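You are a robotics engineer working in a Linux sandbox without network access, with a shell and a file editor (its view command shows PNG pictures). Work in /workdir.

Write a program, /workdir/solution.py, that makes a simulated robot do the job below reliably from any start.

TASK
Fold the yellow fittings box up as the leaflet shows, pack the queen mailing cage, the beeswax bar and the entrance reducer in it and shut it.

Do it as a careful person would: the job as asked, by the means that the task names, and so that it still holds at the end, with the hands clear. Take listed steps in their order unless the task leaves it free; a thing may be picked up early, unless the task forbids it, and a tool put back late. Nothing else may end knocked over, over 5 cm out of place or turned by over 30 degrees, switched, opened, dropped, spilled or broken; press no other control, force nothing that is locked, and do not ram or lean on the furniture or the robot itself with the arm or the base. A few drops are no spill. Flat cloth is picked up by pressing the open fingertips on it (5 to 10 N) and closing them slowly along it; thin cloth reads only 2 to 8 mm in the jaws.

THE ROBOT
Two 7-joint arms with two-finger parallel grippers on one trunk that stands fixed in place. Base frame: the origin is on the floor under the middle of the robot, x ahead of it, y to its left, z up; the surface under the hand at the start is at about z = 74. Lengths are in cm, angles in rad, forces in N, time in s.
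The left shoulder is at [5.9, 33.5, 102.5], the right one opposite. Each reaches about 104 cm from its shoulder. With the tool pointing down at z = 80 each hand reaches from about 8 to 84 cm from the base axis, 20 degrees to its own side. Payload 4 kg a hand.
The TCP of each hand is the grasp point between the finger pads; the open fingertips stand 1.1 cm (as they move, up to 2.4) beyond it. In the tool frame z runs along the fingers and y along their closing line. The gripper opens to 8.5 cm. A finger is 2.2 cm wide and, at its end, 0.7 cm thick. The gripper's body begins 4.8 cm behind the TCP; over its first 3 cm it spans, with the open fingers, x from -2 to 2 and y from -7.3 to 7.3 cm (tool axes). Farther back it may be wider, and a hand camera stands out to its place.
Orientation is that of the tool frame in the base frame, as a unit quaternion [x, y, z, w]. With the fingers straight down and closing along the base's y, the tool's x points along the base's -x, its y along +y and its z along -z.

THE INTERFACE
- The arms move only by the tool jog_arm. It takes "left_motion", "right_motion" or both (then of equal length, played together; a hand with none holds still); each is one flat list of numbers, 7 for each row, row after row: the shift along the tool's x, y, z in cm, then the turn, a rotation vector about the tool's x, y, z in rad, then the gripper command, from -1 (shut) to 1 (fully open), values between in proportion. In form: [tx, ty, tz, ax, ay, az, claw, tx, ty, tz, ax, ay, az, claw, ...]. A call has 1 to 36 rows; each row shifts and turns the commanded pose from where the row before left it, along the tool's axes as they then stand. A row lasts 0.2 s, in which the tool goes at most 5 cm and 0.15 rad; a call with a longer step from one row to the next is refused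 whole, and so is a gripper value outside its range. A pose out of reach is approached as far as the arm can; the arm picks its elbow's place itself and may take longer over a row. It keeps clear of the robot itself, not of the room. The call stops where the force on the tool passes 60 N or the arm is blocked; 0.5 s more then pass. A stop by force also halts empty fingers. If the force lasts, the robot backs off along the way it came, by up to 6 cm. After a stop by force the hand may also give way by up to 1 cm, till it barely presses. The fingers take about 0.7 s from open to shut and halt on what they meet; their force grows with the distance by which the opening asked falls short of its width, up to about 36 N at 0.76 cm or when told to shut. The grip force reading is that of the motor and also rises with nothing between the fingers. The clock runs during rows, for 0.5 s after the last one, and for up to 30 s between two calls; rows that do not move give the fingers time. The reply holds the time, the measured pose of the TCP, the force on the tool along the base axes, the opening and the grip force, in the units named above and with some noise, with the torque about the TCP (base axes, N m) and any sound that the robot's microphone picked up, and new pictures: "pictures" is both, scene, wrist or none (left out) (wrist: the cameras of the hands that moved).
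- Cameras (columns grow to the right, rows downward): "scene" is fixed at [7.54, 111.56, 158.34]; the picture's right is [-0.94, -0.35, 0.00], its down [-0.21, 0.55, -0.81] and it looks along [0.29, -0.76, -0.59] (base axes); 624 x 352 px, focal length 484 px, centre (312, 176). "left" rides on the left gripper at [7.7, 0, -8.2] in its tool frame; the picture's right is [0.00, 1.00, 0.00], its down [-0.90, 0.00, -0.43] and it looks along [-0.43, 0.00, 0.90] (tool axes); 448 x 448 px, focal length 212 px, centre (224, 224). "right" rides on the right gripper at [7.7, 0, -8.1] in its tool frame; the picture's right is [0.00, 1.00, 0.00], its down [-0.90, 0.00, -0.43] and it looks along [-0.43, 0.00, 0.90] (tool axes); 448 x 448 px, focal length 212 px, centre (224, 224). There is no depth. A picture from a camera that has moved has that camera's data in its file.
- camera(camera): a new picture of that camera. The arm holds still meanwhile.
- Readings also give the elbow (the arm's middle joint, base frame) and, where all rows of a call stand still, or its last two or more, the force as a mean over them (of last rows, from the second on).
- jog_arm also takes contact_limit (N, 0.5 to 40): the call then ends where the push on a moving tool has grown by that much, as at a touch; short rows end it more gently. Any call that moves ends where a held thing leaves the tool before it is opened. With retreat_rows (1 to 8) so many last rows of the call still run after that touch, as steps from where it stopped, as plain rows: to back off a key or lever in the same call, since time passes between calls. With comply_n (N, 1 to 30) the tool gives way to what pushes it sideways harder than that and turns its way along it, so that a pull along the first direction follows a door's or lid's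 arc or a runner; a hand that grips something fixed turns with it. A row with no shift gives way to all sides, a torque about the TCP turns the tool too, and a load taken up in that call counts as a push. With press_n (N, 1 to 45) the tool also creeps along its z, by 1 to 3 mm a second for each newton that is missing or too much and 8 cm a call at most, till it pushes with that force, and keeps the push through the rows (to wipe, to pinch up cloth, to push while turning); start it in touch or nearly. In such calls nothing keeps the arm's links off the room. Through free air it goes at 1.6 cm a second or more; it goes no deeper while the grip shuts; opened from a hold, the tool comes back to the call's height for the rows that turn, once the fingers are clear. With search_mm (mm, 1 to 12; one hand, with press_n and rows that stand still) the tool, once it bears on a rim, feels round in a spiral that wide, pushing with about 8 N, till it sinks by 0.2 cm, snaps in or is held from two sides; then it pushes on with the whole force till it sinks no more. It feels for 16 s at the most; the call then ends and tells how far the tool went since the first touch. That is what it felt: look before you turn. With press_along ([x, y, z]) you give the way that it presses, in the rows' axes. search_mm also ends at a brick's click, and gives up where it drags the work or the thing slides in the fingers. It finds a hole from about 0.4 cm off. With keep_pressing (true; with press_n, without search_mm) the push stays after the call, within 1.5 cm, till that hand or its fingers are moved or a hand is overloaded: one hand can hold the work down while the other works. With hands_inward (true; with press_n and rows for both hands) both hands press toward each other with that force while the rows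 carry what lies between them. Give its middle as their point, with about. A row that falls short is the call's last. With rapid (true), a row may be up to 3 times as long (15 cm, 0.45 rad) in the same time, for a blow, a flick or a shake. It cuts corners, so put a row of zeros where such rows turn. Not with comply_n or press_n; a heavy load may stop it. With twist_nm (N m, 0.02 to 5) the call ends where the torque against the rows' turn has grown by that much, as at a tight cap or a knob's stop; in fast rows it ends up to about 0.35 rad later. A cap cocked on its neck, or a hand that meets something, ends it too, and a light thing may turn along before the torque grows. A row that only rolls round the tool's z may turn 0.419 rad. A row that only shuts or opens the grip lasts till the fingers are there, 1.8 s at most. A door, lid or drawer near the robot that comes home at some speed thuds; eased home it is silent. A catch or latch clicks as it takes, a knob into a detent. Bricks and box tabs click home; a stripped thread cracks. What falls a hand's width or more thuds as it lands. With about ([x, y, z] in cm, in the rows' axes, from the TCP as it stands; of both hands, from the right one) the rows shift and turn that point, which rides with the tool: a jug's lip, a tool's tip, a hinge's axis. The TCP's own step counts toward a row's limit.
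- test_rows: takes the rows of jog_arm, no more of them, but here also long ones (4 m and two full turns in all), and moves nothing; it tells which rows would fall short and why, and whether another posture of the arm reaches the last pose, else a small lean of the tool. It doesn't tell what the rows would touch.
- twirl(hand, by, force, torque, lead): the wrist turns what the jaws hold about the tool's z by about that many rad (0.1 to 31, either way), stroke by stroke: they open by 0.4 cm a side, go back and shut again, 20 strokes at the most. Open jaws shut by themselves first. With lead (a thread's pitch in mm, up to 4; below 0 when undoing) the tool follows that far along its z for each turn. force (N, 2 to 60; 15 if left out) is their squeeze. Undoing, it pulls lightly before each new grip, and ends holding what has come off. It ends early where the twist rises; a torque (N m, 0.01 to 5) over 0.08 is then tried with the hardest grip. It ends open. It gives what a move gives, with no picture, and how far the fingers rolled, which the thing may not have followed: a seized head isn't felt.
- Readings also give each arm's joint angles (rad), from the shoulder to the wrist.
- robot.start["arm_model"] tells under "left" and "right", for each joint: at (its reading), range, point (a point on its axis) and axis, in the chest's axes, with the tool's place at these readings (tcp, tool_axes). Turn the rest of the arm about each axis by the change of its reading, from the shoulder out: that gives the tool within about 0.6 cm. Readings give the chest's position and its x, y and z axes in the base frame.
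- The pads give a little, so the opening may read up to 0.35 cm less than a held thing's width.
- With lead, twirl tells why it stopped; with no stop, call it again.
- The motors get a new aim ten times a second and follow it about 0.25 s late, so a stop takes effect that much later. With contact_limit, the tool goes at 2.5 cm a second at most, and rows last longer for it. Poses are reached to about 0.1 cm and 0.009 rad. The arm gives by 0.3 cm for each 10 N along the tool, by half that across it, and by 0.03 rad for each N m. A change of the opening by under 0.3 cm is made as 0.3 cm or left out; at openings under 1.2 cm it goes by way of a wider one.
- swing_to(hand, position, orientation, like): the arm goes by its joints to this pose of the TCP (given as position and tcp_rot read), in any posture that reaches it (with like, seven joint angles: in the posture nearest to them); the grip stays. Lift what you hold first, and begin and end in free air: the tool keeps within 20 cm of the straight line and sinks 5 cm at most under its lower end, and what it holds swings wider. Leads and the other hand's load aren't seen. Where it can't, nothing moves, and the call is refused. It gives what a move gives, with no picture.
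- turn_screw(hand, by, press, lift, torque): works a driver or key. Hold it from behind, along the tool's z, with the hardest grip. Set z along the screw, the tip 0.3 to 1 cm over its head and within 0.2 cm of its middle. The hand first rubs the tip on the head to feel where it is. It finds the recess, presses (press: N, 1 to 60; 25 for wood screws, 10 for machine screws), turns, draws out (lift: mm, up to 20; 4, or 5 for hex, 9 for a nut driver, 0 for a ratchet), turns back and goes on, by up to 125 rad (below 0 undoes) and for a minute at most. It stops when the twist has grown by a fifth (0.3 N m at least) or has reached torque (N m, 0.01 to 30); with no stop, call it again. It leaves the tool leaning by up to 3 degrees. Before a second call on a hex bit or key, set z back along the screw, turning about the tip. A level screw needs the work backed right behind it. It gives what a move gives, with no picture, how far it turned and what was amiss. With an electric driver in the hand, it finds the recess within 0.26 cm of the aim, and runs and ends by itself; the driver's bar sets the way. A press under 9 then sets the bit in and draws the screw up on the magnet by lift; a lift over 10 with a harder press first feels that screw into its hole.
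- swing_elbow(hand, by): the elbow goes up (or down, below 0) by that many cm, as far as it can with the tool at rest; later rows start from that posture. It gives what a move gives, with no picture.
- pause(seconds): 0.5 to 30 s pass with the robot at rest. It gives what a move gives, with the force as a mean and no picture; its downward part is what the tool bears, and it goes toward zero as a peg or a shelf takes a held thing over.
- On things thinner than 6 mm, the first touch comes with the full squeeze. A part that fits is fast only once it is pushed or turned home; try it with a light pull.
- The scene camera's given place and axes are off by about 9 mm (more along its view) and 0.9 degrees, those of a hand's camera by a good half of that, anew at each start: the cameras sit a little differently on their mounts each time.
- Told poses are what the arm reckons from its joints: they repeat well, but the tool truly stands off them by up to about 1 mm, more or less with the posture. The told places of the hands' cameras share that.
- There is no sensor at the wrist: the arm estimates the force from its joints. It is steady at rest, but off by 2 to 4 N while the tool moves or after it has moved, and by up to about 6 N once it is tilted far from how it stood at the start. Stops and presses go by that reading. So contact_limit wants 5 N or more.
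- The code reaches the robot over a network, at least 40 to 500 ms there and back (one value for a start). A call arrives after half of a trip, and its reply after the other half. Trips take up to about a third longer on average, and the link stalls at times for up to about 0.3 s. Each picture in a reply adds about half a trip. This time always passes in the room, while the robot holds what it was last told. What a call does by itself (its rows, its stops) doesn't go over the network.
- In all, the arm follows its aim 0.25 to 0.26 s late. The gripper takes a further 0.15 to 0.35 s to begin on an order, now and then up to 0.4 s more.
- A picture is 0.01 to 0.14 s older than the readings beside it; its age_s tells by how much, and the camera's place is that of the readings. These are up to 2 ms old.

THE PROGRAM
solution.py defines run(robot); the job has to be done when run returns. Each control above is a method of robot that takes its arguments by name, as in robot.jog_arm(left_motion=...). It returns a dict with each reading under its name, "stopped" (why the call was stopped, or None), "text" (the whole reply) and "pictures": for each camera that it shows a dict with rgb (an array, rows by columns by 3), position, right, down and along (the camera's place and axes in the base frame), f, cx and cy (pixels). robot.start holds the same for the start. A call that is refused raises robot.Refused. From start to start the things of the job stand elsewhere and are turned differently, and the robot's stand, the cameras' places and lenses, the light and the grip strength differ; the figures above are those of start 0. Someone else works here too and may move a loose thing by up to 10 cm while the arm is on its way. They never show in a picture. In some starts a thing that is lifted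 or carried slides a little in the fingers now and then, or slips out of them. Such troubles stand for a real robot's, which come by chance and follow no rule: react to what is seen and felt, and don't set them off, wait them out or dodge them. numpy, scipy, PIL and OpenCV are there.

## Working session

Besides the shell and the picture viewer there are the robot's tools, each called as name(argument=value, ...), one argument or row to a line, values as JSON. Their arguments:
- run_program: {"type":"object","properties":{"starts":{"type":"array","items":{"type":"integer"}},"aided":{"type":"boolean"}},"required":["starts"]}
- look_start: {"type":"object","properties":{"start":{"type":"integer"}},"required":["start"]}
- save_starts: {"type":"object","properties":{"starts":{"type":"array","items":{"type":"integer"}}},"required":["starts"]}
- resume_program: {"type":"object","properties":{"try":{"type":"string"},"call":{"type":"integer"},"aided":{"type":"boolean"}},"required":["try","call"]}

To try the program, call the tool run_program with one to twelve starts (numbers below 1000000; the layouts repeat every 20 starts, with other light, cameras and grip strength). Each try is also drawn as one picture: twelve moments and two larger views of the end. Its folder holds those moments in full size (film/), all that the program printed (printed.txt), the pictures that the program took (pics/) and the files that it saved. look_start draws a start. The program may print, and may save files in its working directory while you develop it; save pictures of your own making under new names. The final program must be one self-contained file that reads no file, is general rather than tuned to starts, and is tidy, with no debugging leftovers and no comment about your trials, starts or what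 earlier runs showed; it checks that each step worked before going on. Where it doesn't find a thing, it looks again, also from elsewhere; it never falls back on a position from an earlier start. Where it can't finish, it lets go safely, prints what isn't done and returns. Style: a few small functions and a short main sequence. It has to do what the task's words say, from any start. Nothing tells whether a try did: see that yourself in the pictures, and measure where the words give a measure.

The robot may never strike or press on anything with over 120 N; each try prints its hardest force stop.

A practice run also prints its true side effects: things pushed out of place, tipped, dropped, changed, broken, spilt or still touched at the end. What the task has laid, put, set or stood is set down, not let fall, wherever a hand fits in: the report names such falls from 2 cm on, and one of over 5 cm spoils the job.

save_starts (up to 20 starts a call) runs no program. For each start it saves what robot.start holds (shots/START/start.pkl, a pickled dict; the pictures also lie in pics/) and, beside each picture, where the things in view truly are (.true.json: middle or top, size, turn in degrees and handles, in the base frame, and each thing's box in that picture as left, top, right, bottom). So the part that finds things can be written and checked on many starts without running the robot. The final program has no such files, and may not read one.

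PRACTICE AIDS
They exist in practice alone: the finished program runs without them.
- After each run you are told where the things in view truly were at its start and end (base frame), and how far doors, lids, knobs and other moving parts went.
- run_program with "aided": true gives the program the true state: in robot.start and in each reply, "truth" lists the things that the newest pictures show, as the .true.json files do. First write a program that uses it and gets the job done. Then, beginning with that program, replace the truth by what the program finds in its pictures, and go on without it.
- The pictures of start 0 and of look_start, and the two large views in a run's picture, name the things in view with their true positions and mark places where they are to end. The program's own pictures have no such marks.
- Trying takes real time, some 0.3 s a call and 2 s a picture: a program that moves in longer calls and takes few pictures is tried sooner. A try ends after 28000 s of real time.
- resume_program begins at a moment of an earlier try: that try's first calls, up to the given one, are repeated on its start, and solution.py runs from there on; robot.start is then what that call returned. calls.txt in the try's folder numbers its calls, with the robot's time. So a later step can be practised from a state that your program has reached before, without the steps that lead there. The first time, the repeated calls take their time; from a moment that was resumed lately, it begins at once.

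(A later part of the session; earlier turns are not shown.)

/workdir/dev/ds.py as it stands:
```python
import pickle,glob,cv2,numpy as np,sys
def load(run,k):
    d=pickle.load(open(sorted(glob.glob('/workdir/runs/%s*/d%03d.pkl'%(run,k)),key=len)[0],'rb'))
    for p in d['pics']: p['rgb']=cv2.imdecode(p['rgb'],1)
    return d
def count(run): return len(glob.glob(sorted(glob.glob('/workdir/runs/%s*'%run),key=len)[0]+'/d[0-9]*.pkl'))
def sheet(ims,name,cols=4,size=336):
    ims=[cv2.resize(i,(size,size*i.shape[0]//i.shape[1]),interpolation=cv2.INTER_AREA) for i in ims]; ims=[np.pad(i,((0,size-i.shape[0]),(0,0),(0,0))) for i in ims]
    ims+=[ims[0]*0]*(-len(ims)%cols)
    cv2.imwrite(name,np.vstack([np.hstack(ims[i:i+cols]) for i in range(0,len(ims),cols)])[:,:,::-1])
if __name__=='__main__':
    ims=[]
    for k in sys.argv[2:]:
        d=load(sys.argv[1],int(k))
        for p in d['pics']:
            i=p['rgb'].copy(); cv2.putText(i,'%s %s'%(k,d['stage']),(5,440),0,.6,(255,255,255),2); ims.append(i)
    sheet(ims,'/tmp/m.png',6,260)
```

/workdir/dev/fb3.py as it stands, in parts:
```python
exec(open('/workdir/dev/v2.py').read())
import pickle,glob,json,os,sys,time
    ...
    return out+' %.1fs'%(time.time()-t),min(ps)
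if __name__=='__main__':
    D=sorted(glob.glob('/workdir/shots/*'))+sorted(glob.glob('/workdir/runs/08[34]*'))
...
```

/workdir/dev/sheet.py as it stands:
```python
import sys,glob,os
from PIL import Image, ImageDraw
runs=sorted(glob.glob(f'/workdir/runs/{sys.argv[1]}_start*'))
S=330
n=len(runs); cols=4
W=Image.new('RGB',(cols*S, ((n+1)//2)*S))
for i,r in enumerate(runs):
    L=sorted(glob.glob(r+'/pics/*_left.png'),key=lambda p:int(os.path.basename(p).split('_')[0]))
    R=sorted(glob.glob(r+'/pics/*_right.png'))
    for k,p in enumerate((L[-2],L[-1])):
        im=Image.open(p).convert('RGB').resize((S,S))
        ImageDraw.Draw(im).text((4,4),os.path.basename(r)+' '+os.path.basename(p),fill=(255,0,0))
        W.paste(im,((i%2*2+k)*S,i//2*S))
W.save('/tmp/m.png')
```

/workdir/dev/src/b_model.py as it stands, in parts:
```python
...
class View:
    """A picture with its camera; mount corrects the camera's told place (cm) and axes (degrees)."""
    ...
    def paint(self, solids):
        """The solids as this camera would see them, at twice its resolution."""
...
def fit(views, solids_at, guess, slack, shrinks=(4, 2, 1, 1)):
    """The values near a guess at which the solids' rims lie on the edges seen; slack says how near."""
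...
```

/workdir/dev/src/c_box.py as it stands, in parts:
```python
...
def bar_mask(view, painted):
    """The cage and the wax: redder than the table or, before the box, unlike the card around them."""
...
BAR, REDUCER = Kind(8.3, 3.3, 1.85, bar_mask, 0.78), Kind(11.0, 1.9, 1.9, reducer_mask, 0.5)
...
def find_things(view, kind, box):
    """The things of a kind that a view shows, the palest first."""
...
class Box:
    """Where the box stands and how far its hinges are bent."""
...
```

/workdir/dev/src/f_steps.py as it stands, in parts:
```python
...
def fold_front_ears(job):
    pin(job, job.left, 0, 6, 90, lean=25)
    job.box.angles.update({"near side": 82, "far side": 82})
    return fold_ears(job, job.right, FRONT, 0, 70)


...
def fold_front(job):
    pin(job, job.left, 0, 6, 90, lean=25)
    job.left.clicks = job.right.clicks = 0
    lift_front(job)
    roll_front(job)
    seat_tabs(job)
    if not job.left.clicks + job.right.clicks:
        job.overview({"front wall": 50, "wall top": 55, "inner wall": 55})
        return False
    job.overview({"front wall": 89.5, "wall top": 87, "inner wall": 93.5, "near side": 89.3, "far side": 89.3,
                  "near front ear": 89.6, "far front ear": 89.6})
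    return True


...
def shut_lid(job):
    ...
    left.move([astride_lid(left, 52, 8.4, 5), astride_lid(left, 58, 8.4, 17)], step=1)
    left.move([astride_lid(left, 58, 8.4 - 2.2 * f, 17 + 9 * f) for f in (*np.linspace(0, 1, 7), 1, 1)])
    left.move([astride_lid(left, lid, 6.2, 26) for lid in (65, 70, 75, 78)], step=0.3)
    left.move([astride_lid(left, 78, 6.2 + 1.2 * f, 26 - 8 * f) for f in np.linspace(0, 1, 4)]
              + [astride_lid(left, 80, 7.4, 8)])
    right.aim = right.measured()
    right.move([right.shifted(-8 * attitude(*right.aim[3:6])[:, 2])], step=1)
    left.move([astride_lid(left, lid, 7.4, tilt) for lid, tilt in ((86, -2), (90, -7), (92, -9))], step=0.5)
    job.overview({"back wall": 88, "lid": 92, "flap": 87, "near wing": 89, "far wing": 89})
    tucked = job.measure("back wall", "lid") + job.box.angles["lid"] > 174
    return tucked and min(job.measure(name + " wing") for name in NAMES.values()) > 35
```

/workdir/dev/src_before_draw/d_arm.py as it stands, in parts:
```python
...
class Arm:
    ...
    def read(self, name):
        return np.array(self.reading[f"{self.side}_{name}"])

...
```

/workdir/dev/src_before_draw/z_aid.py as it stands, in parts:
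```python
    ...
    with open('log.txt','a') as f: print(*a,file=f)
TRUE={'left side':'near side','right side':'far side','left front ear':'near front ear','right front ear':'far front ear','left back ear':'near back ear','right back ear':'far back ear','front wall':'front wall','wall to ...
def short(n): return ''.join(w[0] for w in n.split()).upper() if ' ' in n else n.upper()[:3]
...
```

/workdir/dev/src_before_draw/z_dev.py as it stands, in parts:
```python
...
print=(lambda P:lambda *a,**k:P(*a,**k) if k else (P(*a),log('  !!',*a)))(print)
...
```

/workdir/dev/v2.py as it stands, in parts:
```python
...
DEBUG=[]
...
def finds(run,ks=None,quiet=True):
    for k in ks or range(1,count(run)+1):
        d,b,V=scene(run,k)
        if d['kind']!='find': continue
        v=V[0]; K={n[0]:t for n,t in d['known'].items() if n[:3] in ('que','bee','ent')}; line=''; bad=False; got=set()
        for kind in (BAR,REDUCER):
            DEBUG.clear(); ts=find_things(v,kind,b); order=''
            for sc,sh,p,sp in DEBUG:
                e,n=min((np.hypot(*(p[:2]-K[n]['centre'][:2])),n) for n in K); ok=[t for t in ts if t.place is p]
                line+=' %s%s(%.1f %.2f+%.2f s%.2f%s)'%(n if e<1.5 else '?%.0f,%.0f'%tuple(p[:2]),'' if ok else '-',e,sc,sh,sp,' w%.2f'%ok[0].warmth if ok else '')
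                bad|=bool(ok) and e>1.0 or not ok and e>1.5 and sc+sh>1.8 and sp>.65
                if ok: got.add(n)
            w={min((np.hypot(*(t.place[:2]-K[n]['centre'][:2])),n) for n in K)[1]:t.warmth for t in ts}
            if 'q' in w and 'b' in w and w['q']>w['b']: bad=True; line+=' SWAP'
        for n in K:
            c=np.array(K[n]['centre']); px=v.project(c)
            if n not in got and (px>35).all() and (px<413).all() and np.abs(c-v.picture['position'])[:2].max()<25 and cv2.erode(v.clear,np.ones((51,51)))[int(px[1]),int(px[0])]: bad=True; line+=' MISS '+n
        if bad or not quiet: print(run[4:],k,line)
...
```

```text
truly, at the end (base frame, cm): yellow fittings box inside top [40.2, 20.2, 74.3], turned 0.0 degrees; yellow fittings box wall top middle [40.2, 12.7, 79.0], turned to 90.4 degrees (shut 90.0, open 0.0); yellow fittings box front wall middle [40.2, 12.4, 76.6], turned to 89.4 degrees (shut 90.0, open 0.0); yellow fittings box inner wall middle [40.2, 13.1, 76.6], turned to 88.8 degrees (shut 90.0, open 0.0); yellow fittings box lid flap middle [40.2, 13.5, 76.6], turned to 85.4 degrees (shut 90.0, open 0.0); yellow fittings box back wall middle [40.3, 27.8, 76.6], turned to 87.4 degrees (shut 90.0, open 0.0); yellow fittings box lid middle [40.2, 20.8, 78.7], turned to 94.2 degrees (shut 90.0, open 0.0); yellow fittings box right lid wing middle [48.5, 20.5, 76.9], turned to 88.1 degrees (shut 90.0, open 0.0); yellow fittings box right side middle [48.9, 20.0, 76.6], turned to 89.5 degrees (shut 90.0, open 0.0); yellow fittings box left lid wing middle [32.0, 20.6, 76.9], turned to 88.2 degrees (shut 90.0, open 0.0); yellow fittings box left side middle [31.6, 20.1, 76.6], turned to 89.5 degrees (shut 90.0, open 0.0); fittings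 box leaflet middle [70.2, 17.3, 87.3], turned -103.0 degrees; follower board middle [49.0, 78.5, 81.7], turned -90.0 degrees; slotted separator middle [44.0, 78.5, 78.7], turned -90.0 degrees; board rack middle [46.5, 78.5, 76.1], turned -90.0 degrees
truly, parts that move: yellow fittings box right back ear turns from 90 (shut) to 0 (open) degrees: 0 at the start, -75 to 90.1 on the way, 89.4 at the end; yellow fittings box back wall turns from 90 (shut) to 0 (open) degrees: -0 at the start, -1.5 to 90.5 on the way, 87.4 at the end; yellow fittings box right side turns from 90 (shut) to 0 (open) degrees: 0 at the start, 0 to 160.1 on the way, 89.5 at the end; yellow fittings box right lid wing turns from 90 (shut) to 0 (open) degrees: 0 at the start, 0 to 109.9 on the way, 88.1 at the end; yellow fittings box lid turns from 90 (shut) to 0 (open) degrees: 0 at the start, -0.4 to 94.2 on the way, 94.2 at the end; yellow fittings box left back ear turns from 90 (shut) to 0 (open) degrees: 0 at the start, -68.8 to 89.4 on the way, 89.4 at the end; yellow fittings box right front ear turns from 90 (shut) to 0 (open) degrees: -0 at the start, -75 to 106.6 on the way, 89.6 at the end; yellow fittings box front wall turns from 90 (shut) to 0 (open) degrees: -0 at the start, -0.1 to 92.4 on the way, 89.4 at the end
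pack: the thing is not between the fingers
The box is folded, packed and shut.

start 706: the program ran to its end; ended at 1520 s after 616 calls; force stops 0; side effects: none; picture: runs/087_start706/film.png
truly, at the start (base frame, cm): yellow fittings box middle [42.0, 21.0, 74.1], turned 19.0 degrees; queen mailing cage middle [55.9, -5.0, 75.0], turned -53.0 degrees; yellow fittings box inside top [41.9, 21.2, 74.3], turned 19.0 degrees; beeswax bar middle [38.6, -7.6, 74.9], turned -87.0 degrees; entrance reducer middle [34.0, -19.5, 74.9], turned -14.0 degrees; yellow fittings box inner wall middle [47.0, 6.3, 74.1], turned to 0.0 degrees (shut 90.0, open 0.0); yellow fittings box wall top middle [46.1, 8.9, 74.1], turned to -0.0 degrees (shut 90.0, open 0.0); yellow fittings box front wall middle [45.2, 11.5, 74.1], turned to -0.0 degrees (shut 90.0, open 0.0); yellow fittings box left front ear middle [34.8, 7.8, 74.1], turned to -0.0 degrees (shut 90.0, open 0.0); yellow fittings box left side middle [31.5, 17.5, 74.1], turned to 0.0 degrees (shut 90.0, open 0.0); yellow fittings box back wall middle [38.8, 30.6, 74.1], turned to -0.0 degrees (shut 90.0, open 0.0); yellow fittings box right side middle [52.5, 24.6, 74.1], turned to 0.0 degrees (shut 90.0, open 0.0); yellow fittings box right front ear middle [55.8, 14.8, 74.1], turned to -0.0 degrees (shut 90.0, open 0.0); yellow fittings box left back ear middle [28.3, 27.0, 74.1], turned to 0.0 degrees (shut 90.0, open 0.0); yellow fittings box right back ear middle [49.3, 34.0, 74.1], turned to 0.0 degrees (shut 90.0, open 0.0); yellow fittings box lid middle [35.7, 39.6, 74.1], turned to 0.0 degrees (shut 90.0, open 0.0)
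truly, at the end (base frame, cm): yellow fittings box inside top [43.9, 19.7, 74.3], turned 1.0 degrees; yellow fittings box wall top middle [44.0, 12.2, 79.0], turned to 88.5 degrees (shut 90.0, open 0.0); yellow fittings box front wall middle [44.1, 11.9, 76.6], turned to 89.4 degrees (shut 90.0, open 0.0); yellow fittings box lid flap middle [44.0, 13.1, 76.6], turned to 85.5 degrees (shut 90.0, open 0.0); yellow fittings box lid middle [43.9, 20.3, 78.7], turned to 94.2 degrees (shut 90.0, open 0.0); yellow fittings box back wall middle [43.7, 27.3, 76.6], turned to 87.5 degrees (shut 90.0, open 0.0); yellow fittings box right side middle [52.5, 19.8, 76.6], turned to 89.5 degrees (shut 90.0, open 0.0); yellow fittings box left lid wing middle [35.6, 19.8, 76.9], turned to 88.3 degrees (shut 90.0, open 0.0); yellow fittings box left side middle [35.2, 19.4, 76.6], turned to 89.5 degrees (shut 90.0, open 0.0); fittings box leaflet middle [75.7, 13.1, 87.3], turned -94.0 degrees
truly, parts that move: yellow fittings box inner wall turns from 90 (shut) to 0 (open) degrees: 0 at the start, 0 to 120.6 on the way, 90.7 at the end; yellow fittings box wall top turns from 90 (shut) to 0 (open) degrees: -0 at the start, -0 to 90.9 on the way, 88.5 at the end; yellow fittings box front wall turns from 90 (shut) to 0 (open) degrees: -0 at the start, -0.1 to 92.1 on the way, 89.4 at the end; yellow fittings box left front ear turns from 90 (shut) to 0 (open) degrees: -0 at the start, -69.7 to 105 on the way, 89.6 at the end; yellow fittings box left side turns from 90 (shut) to 0 (open) degrees: 0 at the start, 0 to 158.4 on the way, 89.5 at the end; yellow fittings box back wall turns from 90 (shut) to 0 (open) degrees: -0 at the start, -1.9 to 90.5 on the way, 87.5 at the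 end; yellow fittings box right side turns from 90 (shut) to 0 (open) degrees: 0 at the start, 0 to 159.9 on the way, 89.5 at the end; yellow fittings box right front ear turns from 90 (shut) to 0 (open) degrees: -0 at the start, -74.1 to 103.7 on the way, 89.6 at the end
The box is folded, packed and shut.

start 707: the program ran to its end; ended at 1365 s after 612 calls; force stops 0; side effects: none; picture: runs/087_start707/film.png
truly, at the start (base frame, cm): yellow fittings box middle [53.1, 13.3, 74.2], turned -5.0 degrees; queen mailing cage middle [64.1, -7.8, 75.0], turned 73.0 degrees; yellow fittings box inside top [53.1, 13.5, 74.3], turned -5.0 degrees; beeswax bar middle [47.5, -11.0, 74.9], turned 61.0 degrees; entrance reducer middle [56.1, -5.9, 75.2], turned 105.0 degrees; yellow fittings box inner wall middle [51.7, -2.2, 74.1], turned to -0.0 degrees (shut 90.0, open 0.0); yellow fittings box back wall middle [53.9, 23.3, 74.1], turned to 0.0 degrees (shut 90.0, open 0.0); yellow fittings box left back ear middle [42.9, 24.2, 74.1], turned to 0.0 degrees (shut 90.0, open 0.0); yellow fittings box wall top middle [51.9, 0.5, 74.2], turned to -0.0 degrees (shut 90.0, open 0.0); yellow fittings box lid middle [54.8, 32.9, 74.2], turned to 0.0 degrees (shut 90.0, open 0.0); yellow fittings box left side middle [42.0, 14.3, 74.2], turned to 0.0 degrees (shut 90.0, open 0.0); yellow fittings box left lid wing middle [44.8, 34.0, 74.2], turned to 0.0 degrees (shut 90.0, open 0.0); yellow fittings box front wall middle [52.2, 3.3, 74.2], turned to -0.0 degrees (shut 90.0, open 0.0); yellow fittings box right front ear middle [63.2, 2.1, 74.2], turned to -0.0 degrees (shut 90.0, open 0.0); yellow fittings box right back ear middle [64.9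, 22.3, 74.2], turned to 0.0 degrees (shut 90.0, open 0.0); yellow fittings box left front ear middle [41.2, 4.1, 74.2], turned to 0.0 degrees (shut 90.0, open 0.0)
truly, at the end (base frame, cm): yellow fittings box inside top [44.0, 20.2, 74.3], turned 0.0 degrees; yellow fittings box wall top middle [44.0, 12.6, 78.9], turned to 91.5 degrees (shut 90.0, open 0.0); yellow fittings box front wall middle [44.0, 12.3, 76.6], turned to 89.4 degrees (shut 90.0, open 0.0); yellow fittings box inner wall middle [44.0, 13.0, 76.6], turned to 87.7 degrees (shut 90.0, open 0.0); yellow fittings box lid flap middle [44.0, 13.5, 76.4], turned to 84.9 degrees (shut 90.0, open 0.0); yellow fittings box lid middle [44.0, 20.7, 78.7], turned to 94.7 degrees (shut 90.0, open 0.0); yellow fittings box back wall middle [44.0, 27.7, 76.6], turned to 87.5 degrees (shut 90.0, open 0.0); yellow fittings box right side middle [52.7, 20.0, 76.6], turned to 89.6 degrees (shut 90.0, open 0.0); yellow fittings box right lid wing middle [52.3, 20.4, 76.8], turned to 87.9 degrees (shut 90.0, open 0.0); yellow fittings box left lid wing middle [35.8, 20.5, 76.8], turned to 87.9 degrees (shut 90.0, open 0.0); yellow fittings box left side middle [35.4, 20.0, 76.6], turned to 89.6 degrees (shut 90.0, open 0.0); fittings box leaflet middle [77.3, 25.0, 87.3], turned -87.0 degrees
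truly, parts that move: yellow fittings box inner wall turns from 90 (shut) to 0 (open) degrees: -0 at the start, -0.3 to 117.4 on the way, 87.7 at the end; yellow fittings box back wall turns from 90 (shut) to 0 (open) degrees: 0 at the start, -1.1 to 90.5 on the way, 87.5 at the end; yellow fittings box left back ear turns from 90 (shut) to 0 (open) degrees: 0 at the start, -72.9 to 89.4 on the way, 89.4 at the end; yellow fittings box wall top turns from 90 (shut) to 0 (open) degrees: -0 at the start, -0 to 93.9 on the way, 91.5 at the end; yellow fittings box lid turns from 90 (shut) to 0 (open) degrees: 0 at the start, -0.5 to 94.7 on the way, 94.7 at the end; yellow fittings box left side turns from 90 (shut) to 0 (open) degrees: 0 at the start, 0 to 159.6 on the way, 89.6 at the end; yellow fittings box left lid wing turns from 90 (shut) to 0 (open) degrees: 0 at the start, 0 to 110.1 on the way, 87.9 at the end; yellow fittings box front wall turns from 90 (shut) to 0 (open) degrees: -0 at the start, -0 to 92.4 on the way, 89.4 at the end
pack: the thing is not between the fingers
The box is folded, packed and shut.

start 708: the program ran to its end; ended at 1590 s after 824 calls; force stops 0; side effects: none; picture: runs/087_start708/film.png
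truly, at the start (base frame, cm): yellow fittings box middle [42.4, 7.5, 74.1], turned 27.0 degrees; queen mailing cage middle [48.3, -14.5, 75.0], turned -174.0 degrees; yellow fittings box inside top [42.3, 7.7, 74.3], turned 27.0 degrees; beeswax bar middle [34.0, -30.7, 74.9], turned -173.0 degrees; entrance reducer middle [49.4, -23.6, 74.9], turned 65.0 degrees; yellow fittings box right side middle [52.2, 12.5, 74.1], turned to 0.0 degrees (shut 90.0, open 0.0); yellow fittings box front wall middle [46.9, -1.5, 74.1], turned to -0.0 degrees (shut 90.0, open 0.0); yellow fittings box wall top middle [48.2, -3.9, 74.1], turned to -0.0 degrees (shut 90.0, open 0.0); yellow fittings box back wall middle [37.8, 16.5, 74.1], turned to -0.0 degrees (shut 90.0, open 0.0); yellow fittings box right front ear middle [56.9, 3.4, 74.1], turned to -0.0 degrees (shut 90.0, open 0.0); yellow fittings box left side middle [32.5, 2.5, 74.1], turned to 0.0 degrees (shut 90.0, open 0.0); yellow fittings box inner wall middle [49.4, -6.3, 74.1], turned to 0.0 degrees (shut 90.0, open 0.0); yellow fittings box right back ear middle [47.7, 21.4, 74.1], turned to 0.0 degrees (shut 90.0, open 0.0); yellow fittings box left front ear middle [37.2, -6.6, 74.1], turned to -0.0 degrees (shut 90.0, open 0.0); yellow fittings box left back ear middle [28.0, 11.4, 74.1], turned to 0.0 degrees (shut 90.0, open 0.0); yellow fittings box lid middle [33.5, 25.0, 74.1], turned to -0.0 degrees (shut 90.0, open 0.0)
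truly, at the end (base frame, cm): yellow fittings box middle [43.6, 14.9, 74.1], turned 0.0 degrees; queen mailing cage middle [38.2, 15.3, 75.3], turned 89.0 degrees; yellow fittings box inside top [43.6, 15.0, 74.3], turned 0.0 degrees; beeswax bar middle [42.1, 15.0, 75.2], turned -86.0 degrees; entrance reducer middle [49.4, -23.6, 74.9], turned 65.0 degrees; yellow fittings box lid flap middle [43.7, 39.2, 85.9], turned to 49.5 degrees (shut 90.0, open 0.0); yellow fittings box right lid wing middle [51.9, 32.1, 82.0], turned to 89.3 degrees (shut 90.0, open 0.0); yellow fittings box lid middle [43.7, 32.8, 80.3], turned to 2.0 degrees (shut 90.0, open 0.0); yellow fittings box left lid wing middle [35.4, 32.1, 82.0], turned to 89.6 degrees (shut 90.0, open 0.0); yellow fittings box wall top middle [43.6, 7.5, 79.0], turned to 90.3 degrees (shut 90.0, open 0.0); yellow fittings box right side middle [52.3, 14.9, 76.6], turned to 89.5 degrees (shut 90.0, open 0.0); yellow fittings box front wall middle [43.6, 7.2, 76.6], turned to 89.4 degrees (shut 90.0, open 0.0); yellow fittings box inner wall middle [43.6, 7.9, 76.6], turned to 88.8 degrees (shut 90.0, open 0.0); yellow fittings box right back ear middle [49.6, 22.4, 76.6], turned to 84.7 degrees (shut 90.0, open 0.0); yellow fittings box back wall middle [43.6, 24.6, 75.3], turned to 29.5 degrees (shut 90.0, open 0.0); yellow fittings box left back ear middle [37.7, 22.5, 76.6], turned to 84.0 degrees (shut 90.0, open 0.0)
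truly, parts that move: yellow fittings box right side turns from 90 (shut) to 0 (open) degrees: 0 at the start, 0 to 159.7 on the way, 89.5 at the end; yellow fittings box front wall turns from 90 (shut) to 0 (open) degrees: -0 at the start, -0 to 92.4 on the way, 89.4 at the end; yellow fittings box wall top turns from 90 (shut) to 0 (open) degrees: -0 at the start, -0 to 94.3 on the way, 90.3 at the end; yellow fittings box back wall turns from 90 (shut) to 0 (open) degrees: -0 at the start, -2 to 31.5 on the way, 29.5 at the end; yellow fittings box right front ear turns from 90 (shut) to 0 (open) degrees: -0 at the start, -73.4 to 105.1 on the way, 89.6 at the end; yellow fittings box left side turns from 90 (shut) to 0 (open) degrees: 0 at the start, 0 to 159.9 on the way, 89.4 at the end; yellow fittings box inner wall turns from 90 (shut) to 0 (open) degrees: 0 at the start, 0 to 120.1 on the way, 88.8 at the end; yellow fittings box right back ear turns from 90 (shut) to 0 (open) degrees: 0 at the start, -73.4 to 84.9 on the way, 84.7 at the end
pack: the thing is no longer where it was
pack: the thing is no longer where it was
pack: the thing came down on something else
pack: the thing is no longer where it was
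pack: the thing is no longer where it was
pack: the thing is no longer where it was
pack: the thing is not to be seen
Not done: pack the queen mailing cage; pack the beeswax bar; pack the entrance reducer; shut the lid

start 709: the program ran to its end; ended at 1294 s after 598 calls; force stops 0; side effects: none; picture: runs/087_start709/film.png
truly, at the start (base frame, cm): yellow fittings box middle [43.6, 21.7, 74.1], turned 22.0 degrees; queen mailing cage middle [43.6, -13.6, 75.0], turned -152.0 degrees; yellow fittings box inside top [43.5, 21.8, 74.3], turned 22.0 degrees; beeswax bar middle [66.3, -9.4, 74.9], turned 4.0 degrees; entrance reducer middle [41.2, -2.9, 74.9], turned -18.0 degrees; yellow fittings box back wall middle [39.8, 31.0, 74.1], turned to -0.0 degrees (shut 90.0, open 0.0); yellow fittings box right back ear middle [50.0, 35.1, 74.1], turned to 0.0 degrees (shut 90.0, open 0.0); yellow fittings box right side middle [53.8, 25.9, 74.1], turned to 0.0 degrees (shut 90.0, open 0.0); yellow fittings box lid middle [36.1, 39.8, 74.1], turned to -0.0 degrees (shut 90.0, open 0.0); yellow fittings box right lid wing middle [45.3, 43.9, 74.1], turned to 0.0 degrees (shut 90.0, open 0.0); yellow fittings box left back ear middle [29.6, 26.7, 74.1], turned to 0.0 degrees (shut 90.0, open 0.0); yellow fittings box left side middle [33.4, 17.4, 74.1], turned to 0.0 degrees (shut 90.0, open 0.0); yellow fittings box front wall middle [47.5, 12.3, 74.1], turned to -0.0 degrees (shut 90.0, open 0.0); yellow fittings box right front ear middle [57.7, 16.4, 74.1], turned to -0.0 degrees (shut 90.0, open 0.0); yellow fittings box left lid wing middle [26.7, 36.2, 74.1], turned to 0.0 degrees (shut 90.0, open 0.0); yellow fittings box wall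 top middle [48.5, 9.8, 74.1], turned to -0.0 degrees (shut 90.0, open 0.0)
truly, at the end (base frame, cm): yellow fittings box inside top [44.2, 20.4, 74.3], turned 0.0 degrees; yellow fittings box wall top middle [44.2, 12.9, 78.9], turned to 91.0 degrees (shut 90.0, open 0.0); yellow fittings box front wall middle [44.2, 12.6, 76.6], turned to 89.4 degrees (shut 90.0, open 0.0); yellow fittings box inner wall middle [44.2, 13.3, 76.6], turned to 88.1 degrees (shut 90.0, open 0.0); yellow fittings box lid flap middle [44.2, 13.7, 76.7], turned to 86.0 degrees (shut 90.0, open 0.0); yellow fittings box lid middle [44.2, 20.9, 78.8], turned to 93.7 degrees (shut 90.0, open 0.0); yellow fittings box back wall middle [44.3, 28.0, 76.6], turned to 87.4 degrees (shut 90.0, open 0.0); yellow fittings box right lid wing middle [52.5, 20.6, 77.0], turned to 88.0 degrees (shut 90.0, open 0.0); yellow fittings box right side middle [52.9, 20.2, 76.6], turned to 89.4 degrees (shut 90.0, open 0.0); yellow fittings box left lid wing middle [36.0, 20.7, 77.0], turned to 88.2 degrees (shut 90.0, open 0.0); yellow fittings box left side middle [35.6, 20.3, 76.6], turned to 89.5 degrees (shut 90.0, open 0.0); fittings box leaflet middle [78.3, 39.7, 87.3], turned -74.0 degrees
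truly, parts that move: yellow fittings box back wall turns from 90 (shut) to 0 (open) degrees: -0 at the start, -1.5 to 90.5 on the way, 87.4 at the end; yellow fittings box right back ear turns from 90 (shut) to 0 (open) degrees: 0 at the start, -74.1 to 90.1 on the way, 89.4 at the end; yellow fittings box right side turns from 90 (shut) to 0 (open) degrees: 0 at the start, 0 to 159.9 on the way, 89.4 at the end; yellow fittings box lid turns from 90 (shut) to 0 (open) degrees: -0 at the start, -0.6 to 93.7 on the way, 93.7 at the end; yellow fittings box right lid wing turns from 90 (shut) to 0 (open) degrees: 0 at the start, 0 to 109.3 on the way, 88 at the end; yellow fittings box left back ear turns from 90 (shut) to 0 (open) degrees: 0 at the start, -68.2 to 89.4 on the way, 89.4 at the end; yellow fittings box left side turns from 90 (shut) to 0 (open) degrees: 0 at the start, 0 to 158.2 on the way, 89.5 at the end; yellow fittings box front wall turns from 90 (shut) to 0 (open) degrees: -0 at the start, -0.1 to 92.5 on the way, 89.4 at the end
The box is folded, packed and shut.
```

```bash
cd /workdir && cat dev/sheet2.py; ls runs/087_start708/pics | grep png | tail -90 | tr '\n' ' '; python3 dev/sheet.py 087
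```

```text
import sys,glob,os
from PIL import Image, ImageDraw
r,a,b=sys.argv[1],int(sys.argv[2]),int(sys.argv[3])
cam=sys.argv[4] if len(sys.argv)>4 else 'right'
P=[p for p in sorted(glob.glob(f'/workdir/runs/{r}/pics/*_{cam}.png')) if a<=int(os.path.basename(p).split('_')[0])<=b]
S=300; cols=5
W=Image.new('RGB',(cols*S,((len(P)+cols-1)//cols)*S))
for i,p in enumerate(P):
    im=Image.open(p).convert('RGB').resize((S,S)); ImageDraw.Draw(im).text((4,4),os.path.basename(p),fill=(255,0,0)); W.paste(im,(i%cols*S,i//cols*S))
W.save('/tmp/m.png'); print(len(P))
448_right.png 453_left.png 454_right.png 461_left.png 462_right.png 470_left.png 471_right.png 473_left.png 474_right.png 487_left.png 488_right.png 492_left.png 493_right.png 517_left.png 518_right.png 522_left.png 523_right.png 534_right.png 537_right.png 543_left.png 544_right.png 552_right.png 573_right.png 578_right.png 580_right.png 582_right.png 585_right.png 592_left.png 593_right.png 614_right.png 619_right.png 621_right.png 623_right.png 626_right.png 634_left.png 635_right.png 655_right.png 661_right.png 663_right.png 665_right.png 667_right.png 669_right.png 671_right.png 673_right.png 677_right.png 683_left.png 684_right.png 697_left.png 698_right.png 719_right.png 724_right.png 726_right.png 728_right.png 730_right.png 732_right.png 735_right.png 737_right.png 740_right.png 747_left.png 748_right.png 768_right.png 774_right.png 776_right.png 778_right.png 780_right.png 782_right.png 785_right.png 787_right.png 790_right.png 797_left.png 798_right.png 819_right.png 824_right.png 826_right.png 828_right.png 830_right.png 832_right.png 834_right.png 836_right.png 839_right.png 846_left.png 847_right.png 868_right.png 873_right.png 875_right.png 877_right.png 879_right.png 881_right.png 883_right.png 885_right.png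 
```

View /tmp/m.png

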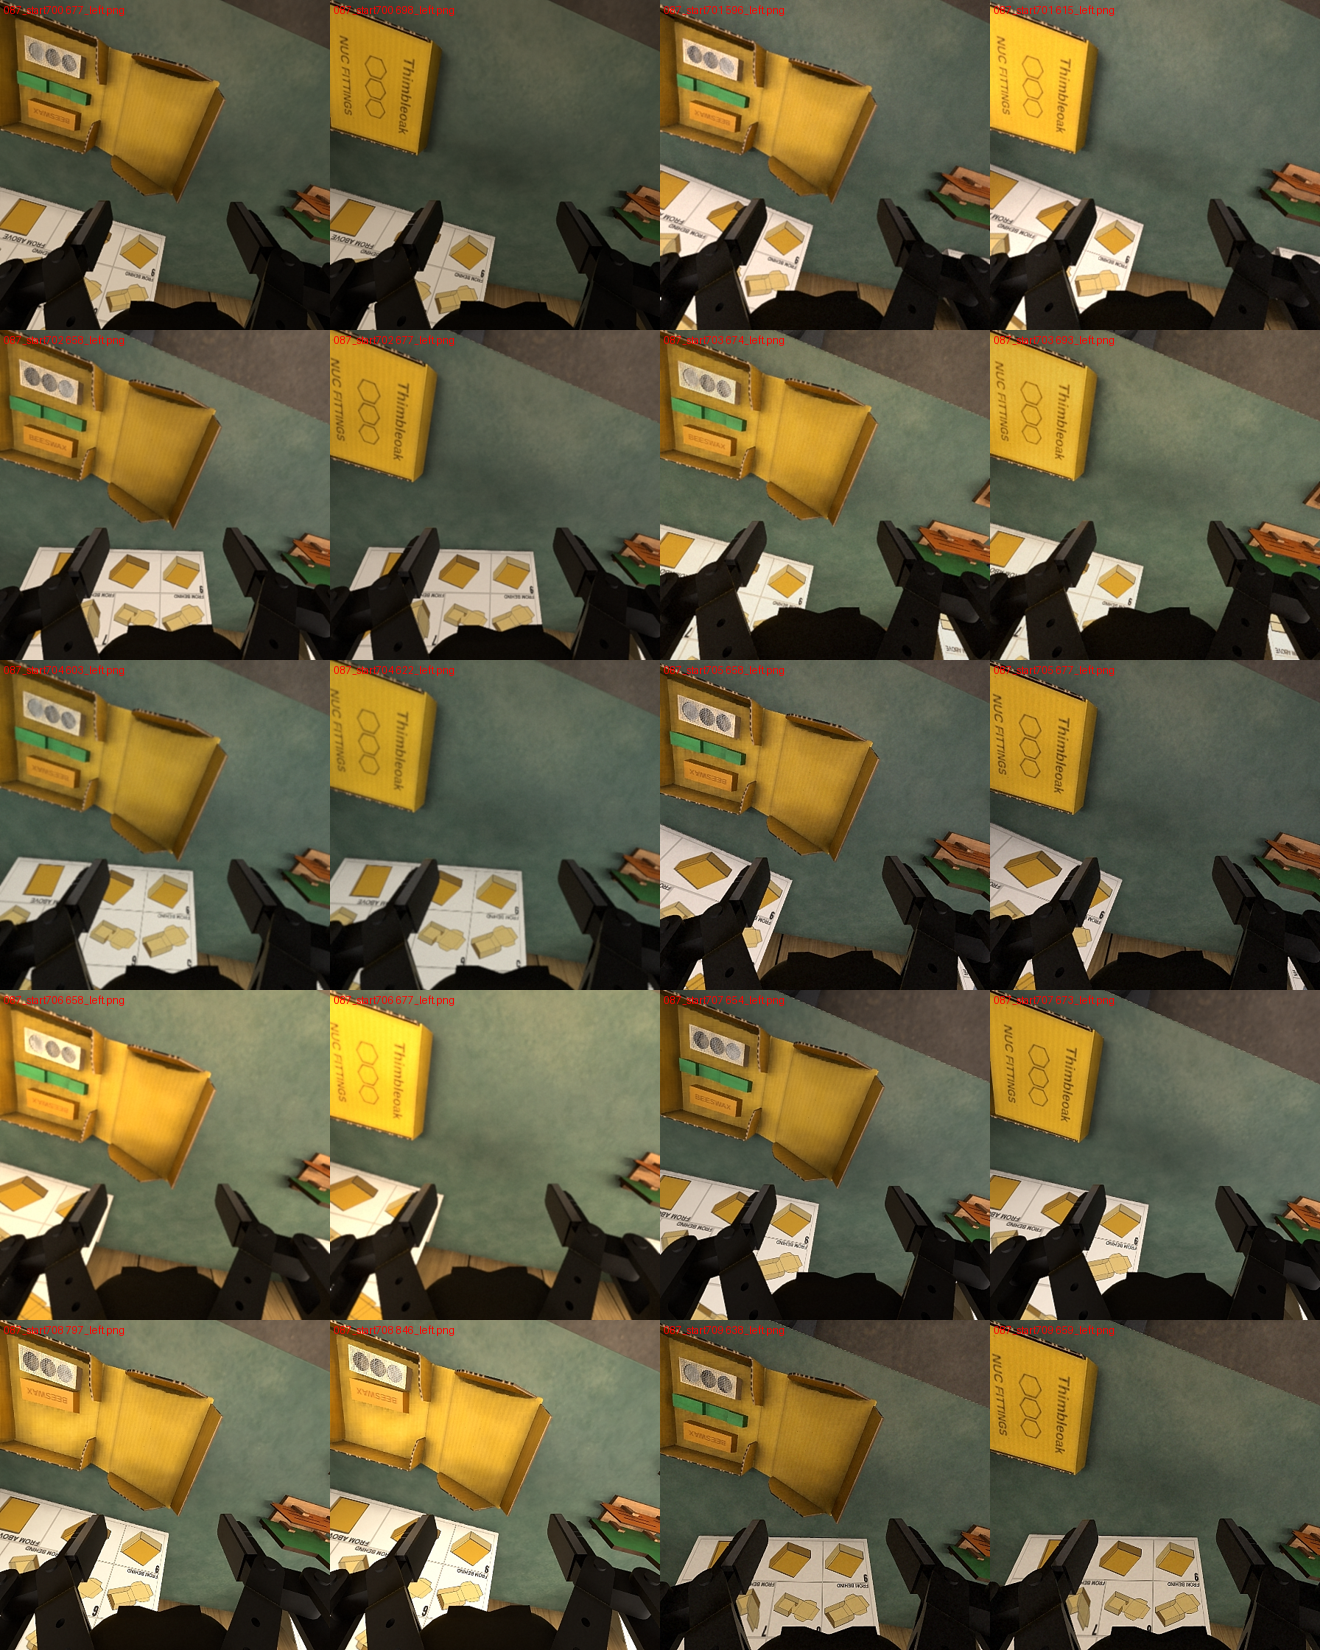

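```bash
cd /workdir && python3 dev/sheet2.py 087_start708 523 735; sed -n '/^5[2-9][0-9]/p' runs/087_start708/calls.txt | cut -c1-150 | head -80
```

```text
35
520 1053.1 s jog_arm
521 1053.1 s camera
522 1054.8 s jog_arm
523 1054.8 s camera
524 1056.8 s jog_arm
525 1056.9 s camera
526 1060.5 s jog_arm
527 1061.4 s jog_arm
528 1061.5 s camera
529 1063.2 s jog_arm
530 1065.2 s jog_arm
531 1067.7 s jog_arm
532 1068.5 s jog_arm
533 1069.9 s jog_arm
534 1072.8 s jog_arm
535 1072.9 s camera
536 1073.0 s camera
537 1077.8 s jog_arm
538 1080.1 s swing_to
539 1080.9 s jog_arm
540 1085.0 s jog_arm
541 1087.6 s jog_arm
542 1090.2 s jog_arm
543 1092.5 s jog_arm
544 1094.2 s jog_arm
545 1098.0 s jog_arm
546 1100.9 s jog_arm
547 1103.3 s jog_arm
548 1104.9 s jog_arm
549 1106.3 s jog_arm
550 1110.9 s jog_arm
551 1111.7 s jog_arm
552 1113.8 s jog_arm
553 1116.0 s jog_arm
554 1117.3 s jog_arm
555 1118.6 s jog_arm
556 1118.7 s camera
557 1120.8 s jog_arm
558 1123.8 s jog_arm
559 1126.2 s swing_to
560 1127.0 s jog_arm
561 1127.0 s camera
562 1128.7 s jog_arm
563 1128.7 s camera
564 1130.8 s jog_arm
565 1130.9 s camera
566 1134.4 s jog_arm
567 1135.4 s jog_arm
568 1135.4 s camera
569 1137.2 s jog_arm
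570 1139.1 s jog_arm
571 1141.5 s jog_arm
572 1142.3 s jog_arm
573 1143.6 s jog_arm
574 1146.6 s jog_arm
575 1146.7 s camera
576 1146.8 s camera
577 1151.3 s jog_arm
578 1153.7 s swing_to
579 1154.5 s jog_arm
580 1158.6 s jog_arm
581 1161.0 s jog_arm
582 1163.4 s jog_arm
583 1165.1 s jog_arm
584 1166.0 s jog_arm
585 1169.8 s jog_arm
586 1172.0 s jog_arm
587 1174.3 s jog_arm
588 1176.0 s jog_arm
589 1177.5 s jog_arm
590 1182.1 s jog_arm
591 1182.8 s jog_arm
592 1185.0 s jog_arm
593 1187.2 s jog_arm
594 1189.3 s jog_arm
595 1191.3 s jog_arm
596 1191.4 s camera
597 1193.6 s jog_arm
598 1196.6 s jog_arm
599 1199.0 s swing_to
```

View /tmp/m.png

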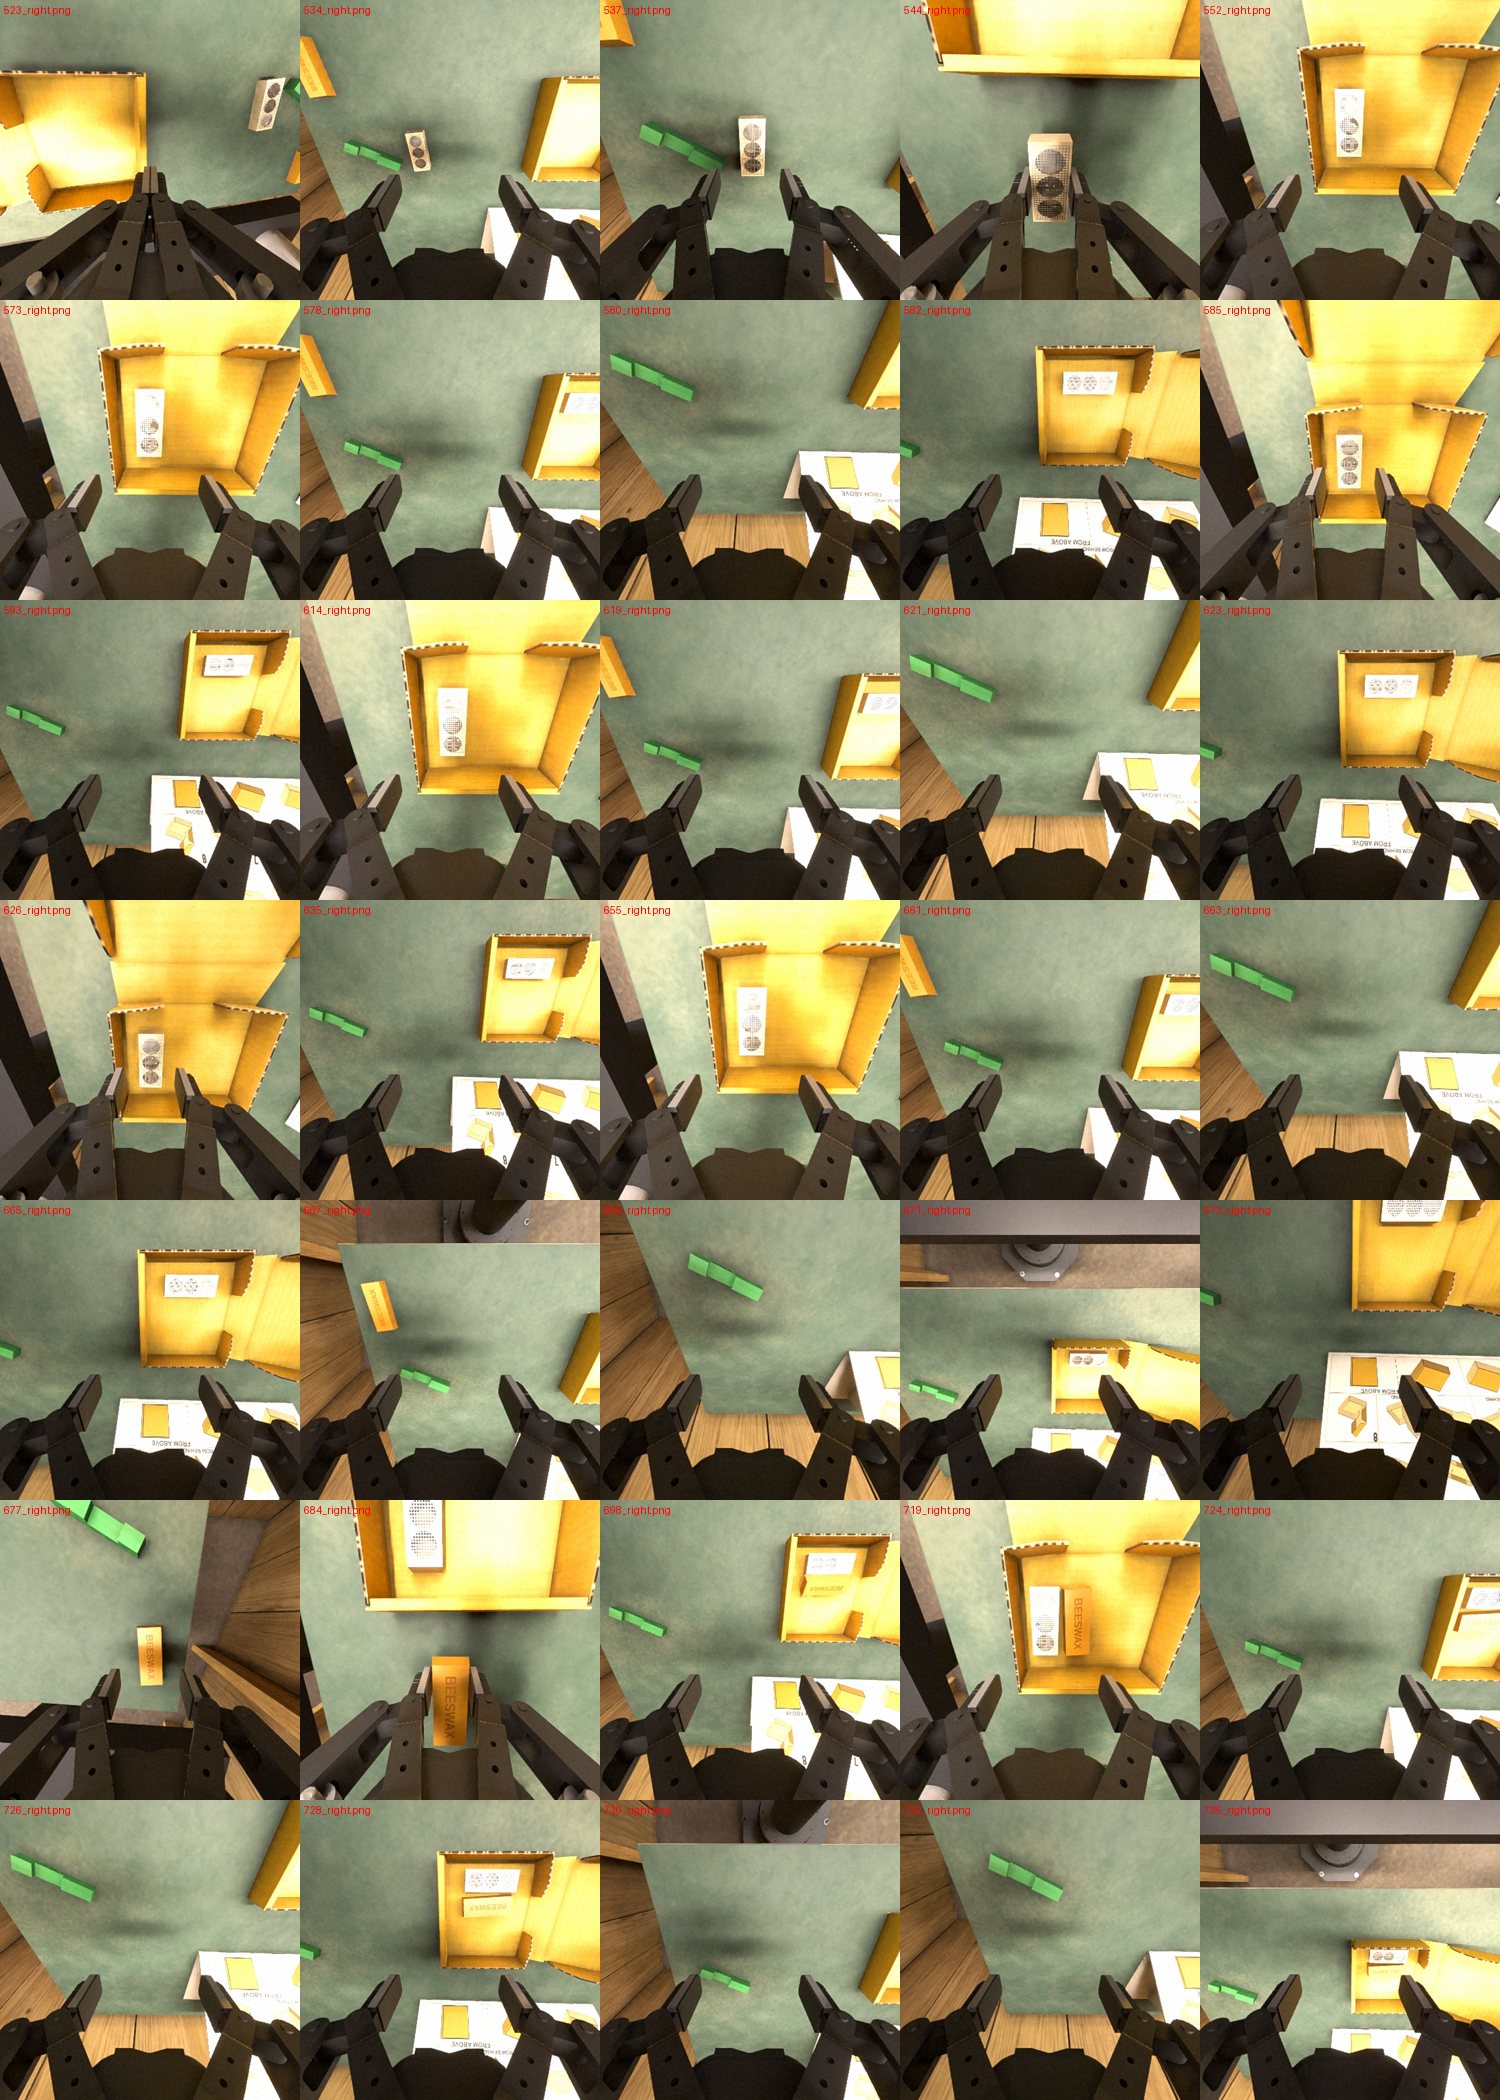

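```bash
cd /workdir && cat > dev/r708.py <<'E'
exec(open('/workdir/dev/v2.py').read())
import glob,json,sys
from PIL import Image
def pic(p):
    j=json.load(open(p[:-4]+'.json')); j['rgb']=np.array(Image.open(p).convert('RGB')); 
    for k in ('position','right','down','along'): j[k]=np.array(j[k])
    return j
A={"front wall": 89.5, "wall top": 87, "inner wall": 93.5, "near side": 89.3, "far side": 89.3,"near front ear": 89.6, "far front ear": 89.6,'near back ear':84,'far back ear':84,'back wall':30,'lid':2,'flap':50,'near wing':89,'far wing':89}
def replay(run,ks,place,op={}):
    b=Box(); b.place=np.array(place,float); b.angles=dict(A)
    V={k:View(pic('/workdir/runs/%s/pics/%03d_right.png'%(run,k)),op.get(k,8.5)) for k in ks}
    def solids(x):
        for v in V.values(): v.mount=x
        return b.solids()
    print('mount',fit(list(V.values()),solids,np.zeros(6),np.array([.6]*6),(4,4,2,1)))
    return b,V
if __name__=='__main__':
  b,V=replay('087_start708',(552,573,578,582,585,614,626,655,665,719,728,671),(43.6,14.9,0),{585:4.6,626:4.6})
  ims=[]
  for k,v in V.items():
    DEBUG.clear(); ts=find_things(v,BAR,b)
    print(k,' '.join('[%.2f %.2f %s s%.2f%s]'%(sc,sh,p-[43.6,14.9,0],sp,' OK' if any(t.place is p for t in ts) else '') for sc,sh,p,sp in DEBUG))
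    ims+=[v.picture['rgb'],np.uint8(np.dstack([255*bar_mask(v,v.paint(b.solids())[::2,::2])*v.clear]*3))]
  sheet(ims,'/tmp/m.png',6,250)
E
python3 dev/r708.py
```

```text
mount [ 0.01  0.25 -0.25  0.62  0.13 -0.34]
552 [1.49 0.52 [-3.43 -3.86 -1.26] s0.64] [1.61 0.42 [ -1.46   1.05 146.31] s0.37] [1.45 0.60 [-4.58  3.03 91.97] s0.81]
573 [1.37 0.49 [-3.43 -3.88 -1.22] s0.67] [1.81 0.33 [  2.55  -2.55 139.55] s0.27] [1.47 0.20 [-3.48  0.02 41.69] s0.53]
578 [1.62 0.87 [ -9.2  -45.03   4.91] s0.99 OK] [1.26 0.44 [ 5.58  1.01 90.78] s0.66] [1.17 0.71 [-7.17  0.42 89.7 ] s0.99]
582 [1.75 0.54 [ 4.32 -2.6  60.75] s0.40] [1.62 0.37 [-3.66  1.79 90.26] s0.94] [1.60 0.50 [-6.4   2.31 90.14] s0.92]
585 [1.31 0.42 [-6.23  2.67 90.31] s0.90] [1.40 0.28 [-1.52 -1.97 54.6 ] s0.52] [1.29 0.50 [ 5.34  5.29 79.17] s0.40]
614 [1.45 0.39 [  1.45  -2.41 128.34] s0.26] [1.78 0.48 [ -3.49  -3.9  179.17] s0.66] [1.66 0.48 [-4.6   3.05 93.25] s0.79]
626 [1.42 0.59 [-4.41 -0.97 89.87] s1.00] [1.24 0.32 [-1.38 -0.03 81.25] s0.47] [1.23 0.21 [-18.98   9.33  90.18] s0.12]
655 [1.39 0.46 [  1.95  -3.92 181.09] s0.52] [1.66 0.39 [ -2.37   1.83 139.14] s0.34] [1.70 0.50 [-6.26 -1.46 90.47] s0.89]
665 [1.70 0.49 [-6.38  2.27 89.58] s0.88] [1.69 0.51 [ 3.42 -2.91 48.85] s0.33] [1.59 0.63 [-4.3  -2.34 90.39] s0.80 OK]
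719 [1.51 0.45 [ 1.03 -4.05  1.19] s0.58] [1.81 0.42 [-6.71 -0.72 90.37] s0.77] [1.56 0.15 [-2.43 -0.51 16.61] s0.63]
728 [1.60 0.50 [ 5.71 -2.27 89.11] s0.58] [1.37 0.50 [-6.91  1.5  90.23] s0.90] [1.46 0.27 [-3.28 -2.77 61.01] s0.75]
671 [1.66 0.72 [-4.54  2.38 90.3 ] s0.99 OK] [1.60 0.41 [ -3.29  -5.62 161.86] s0.92] [1.16 0.72 [ 2.36  1.32 94.41] s0.60]
```

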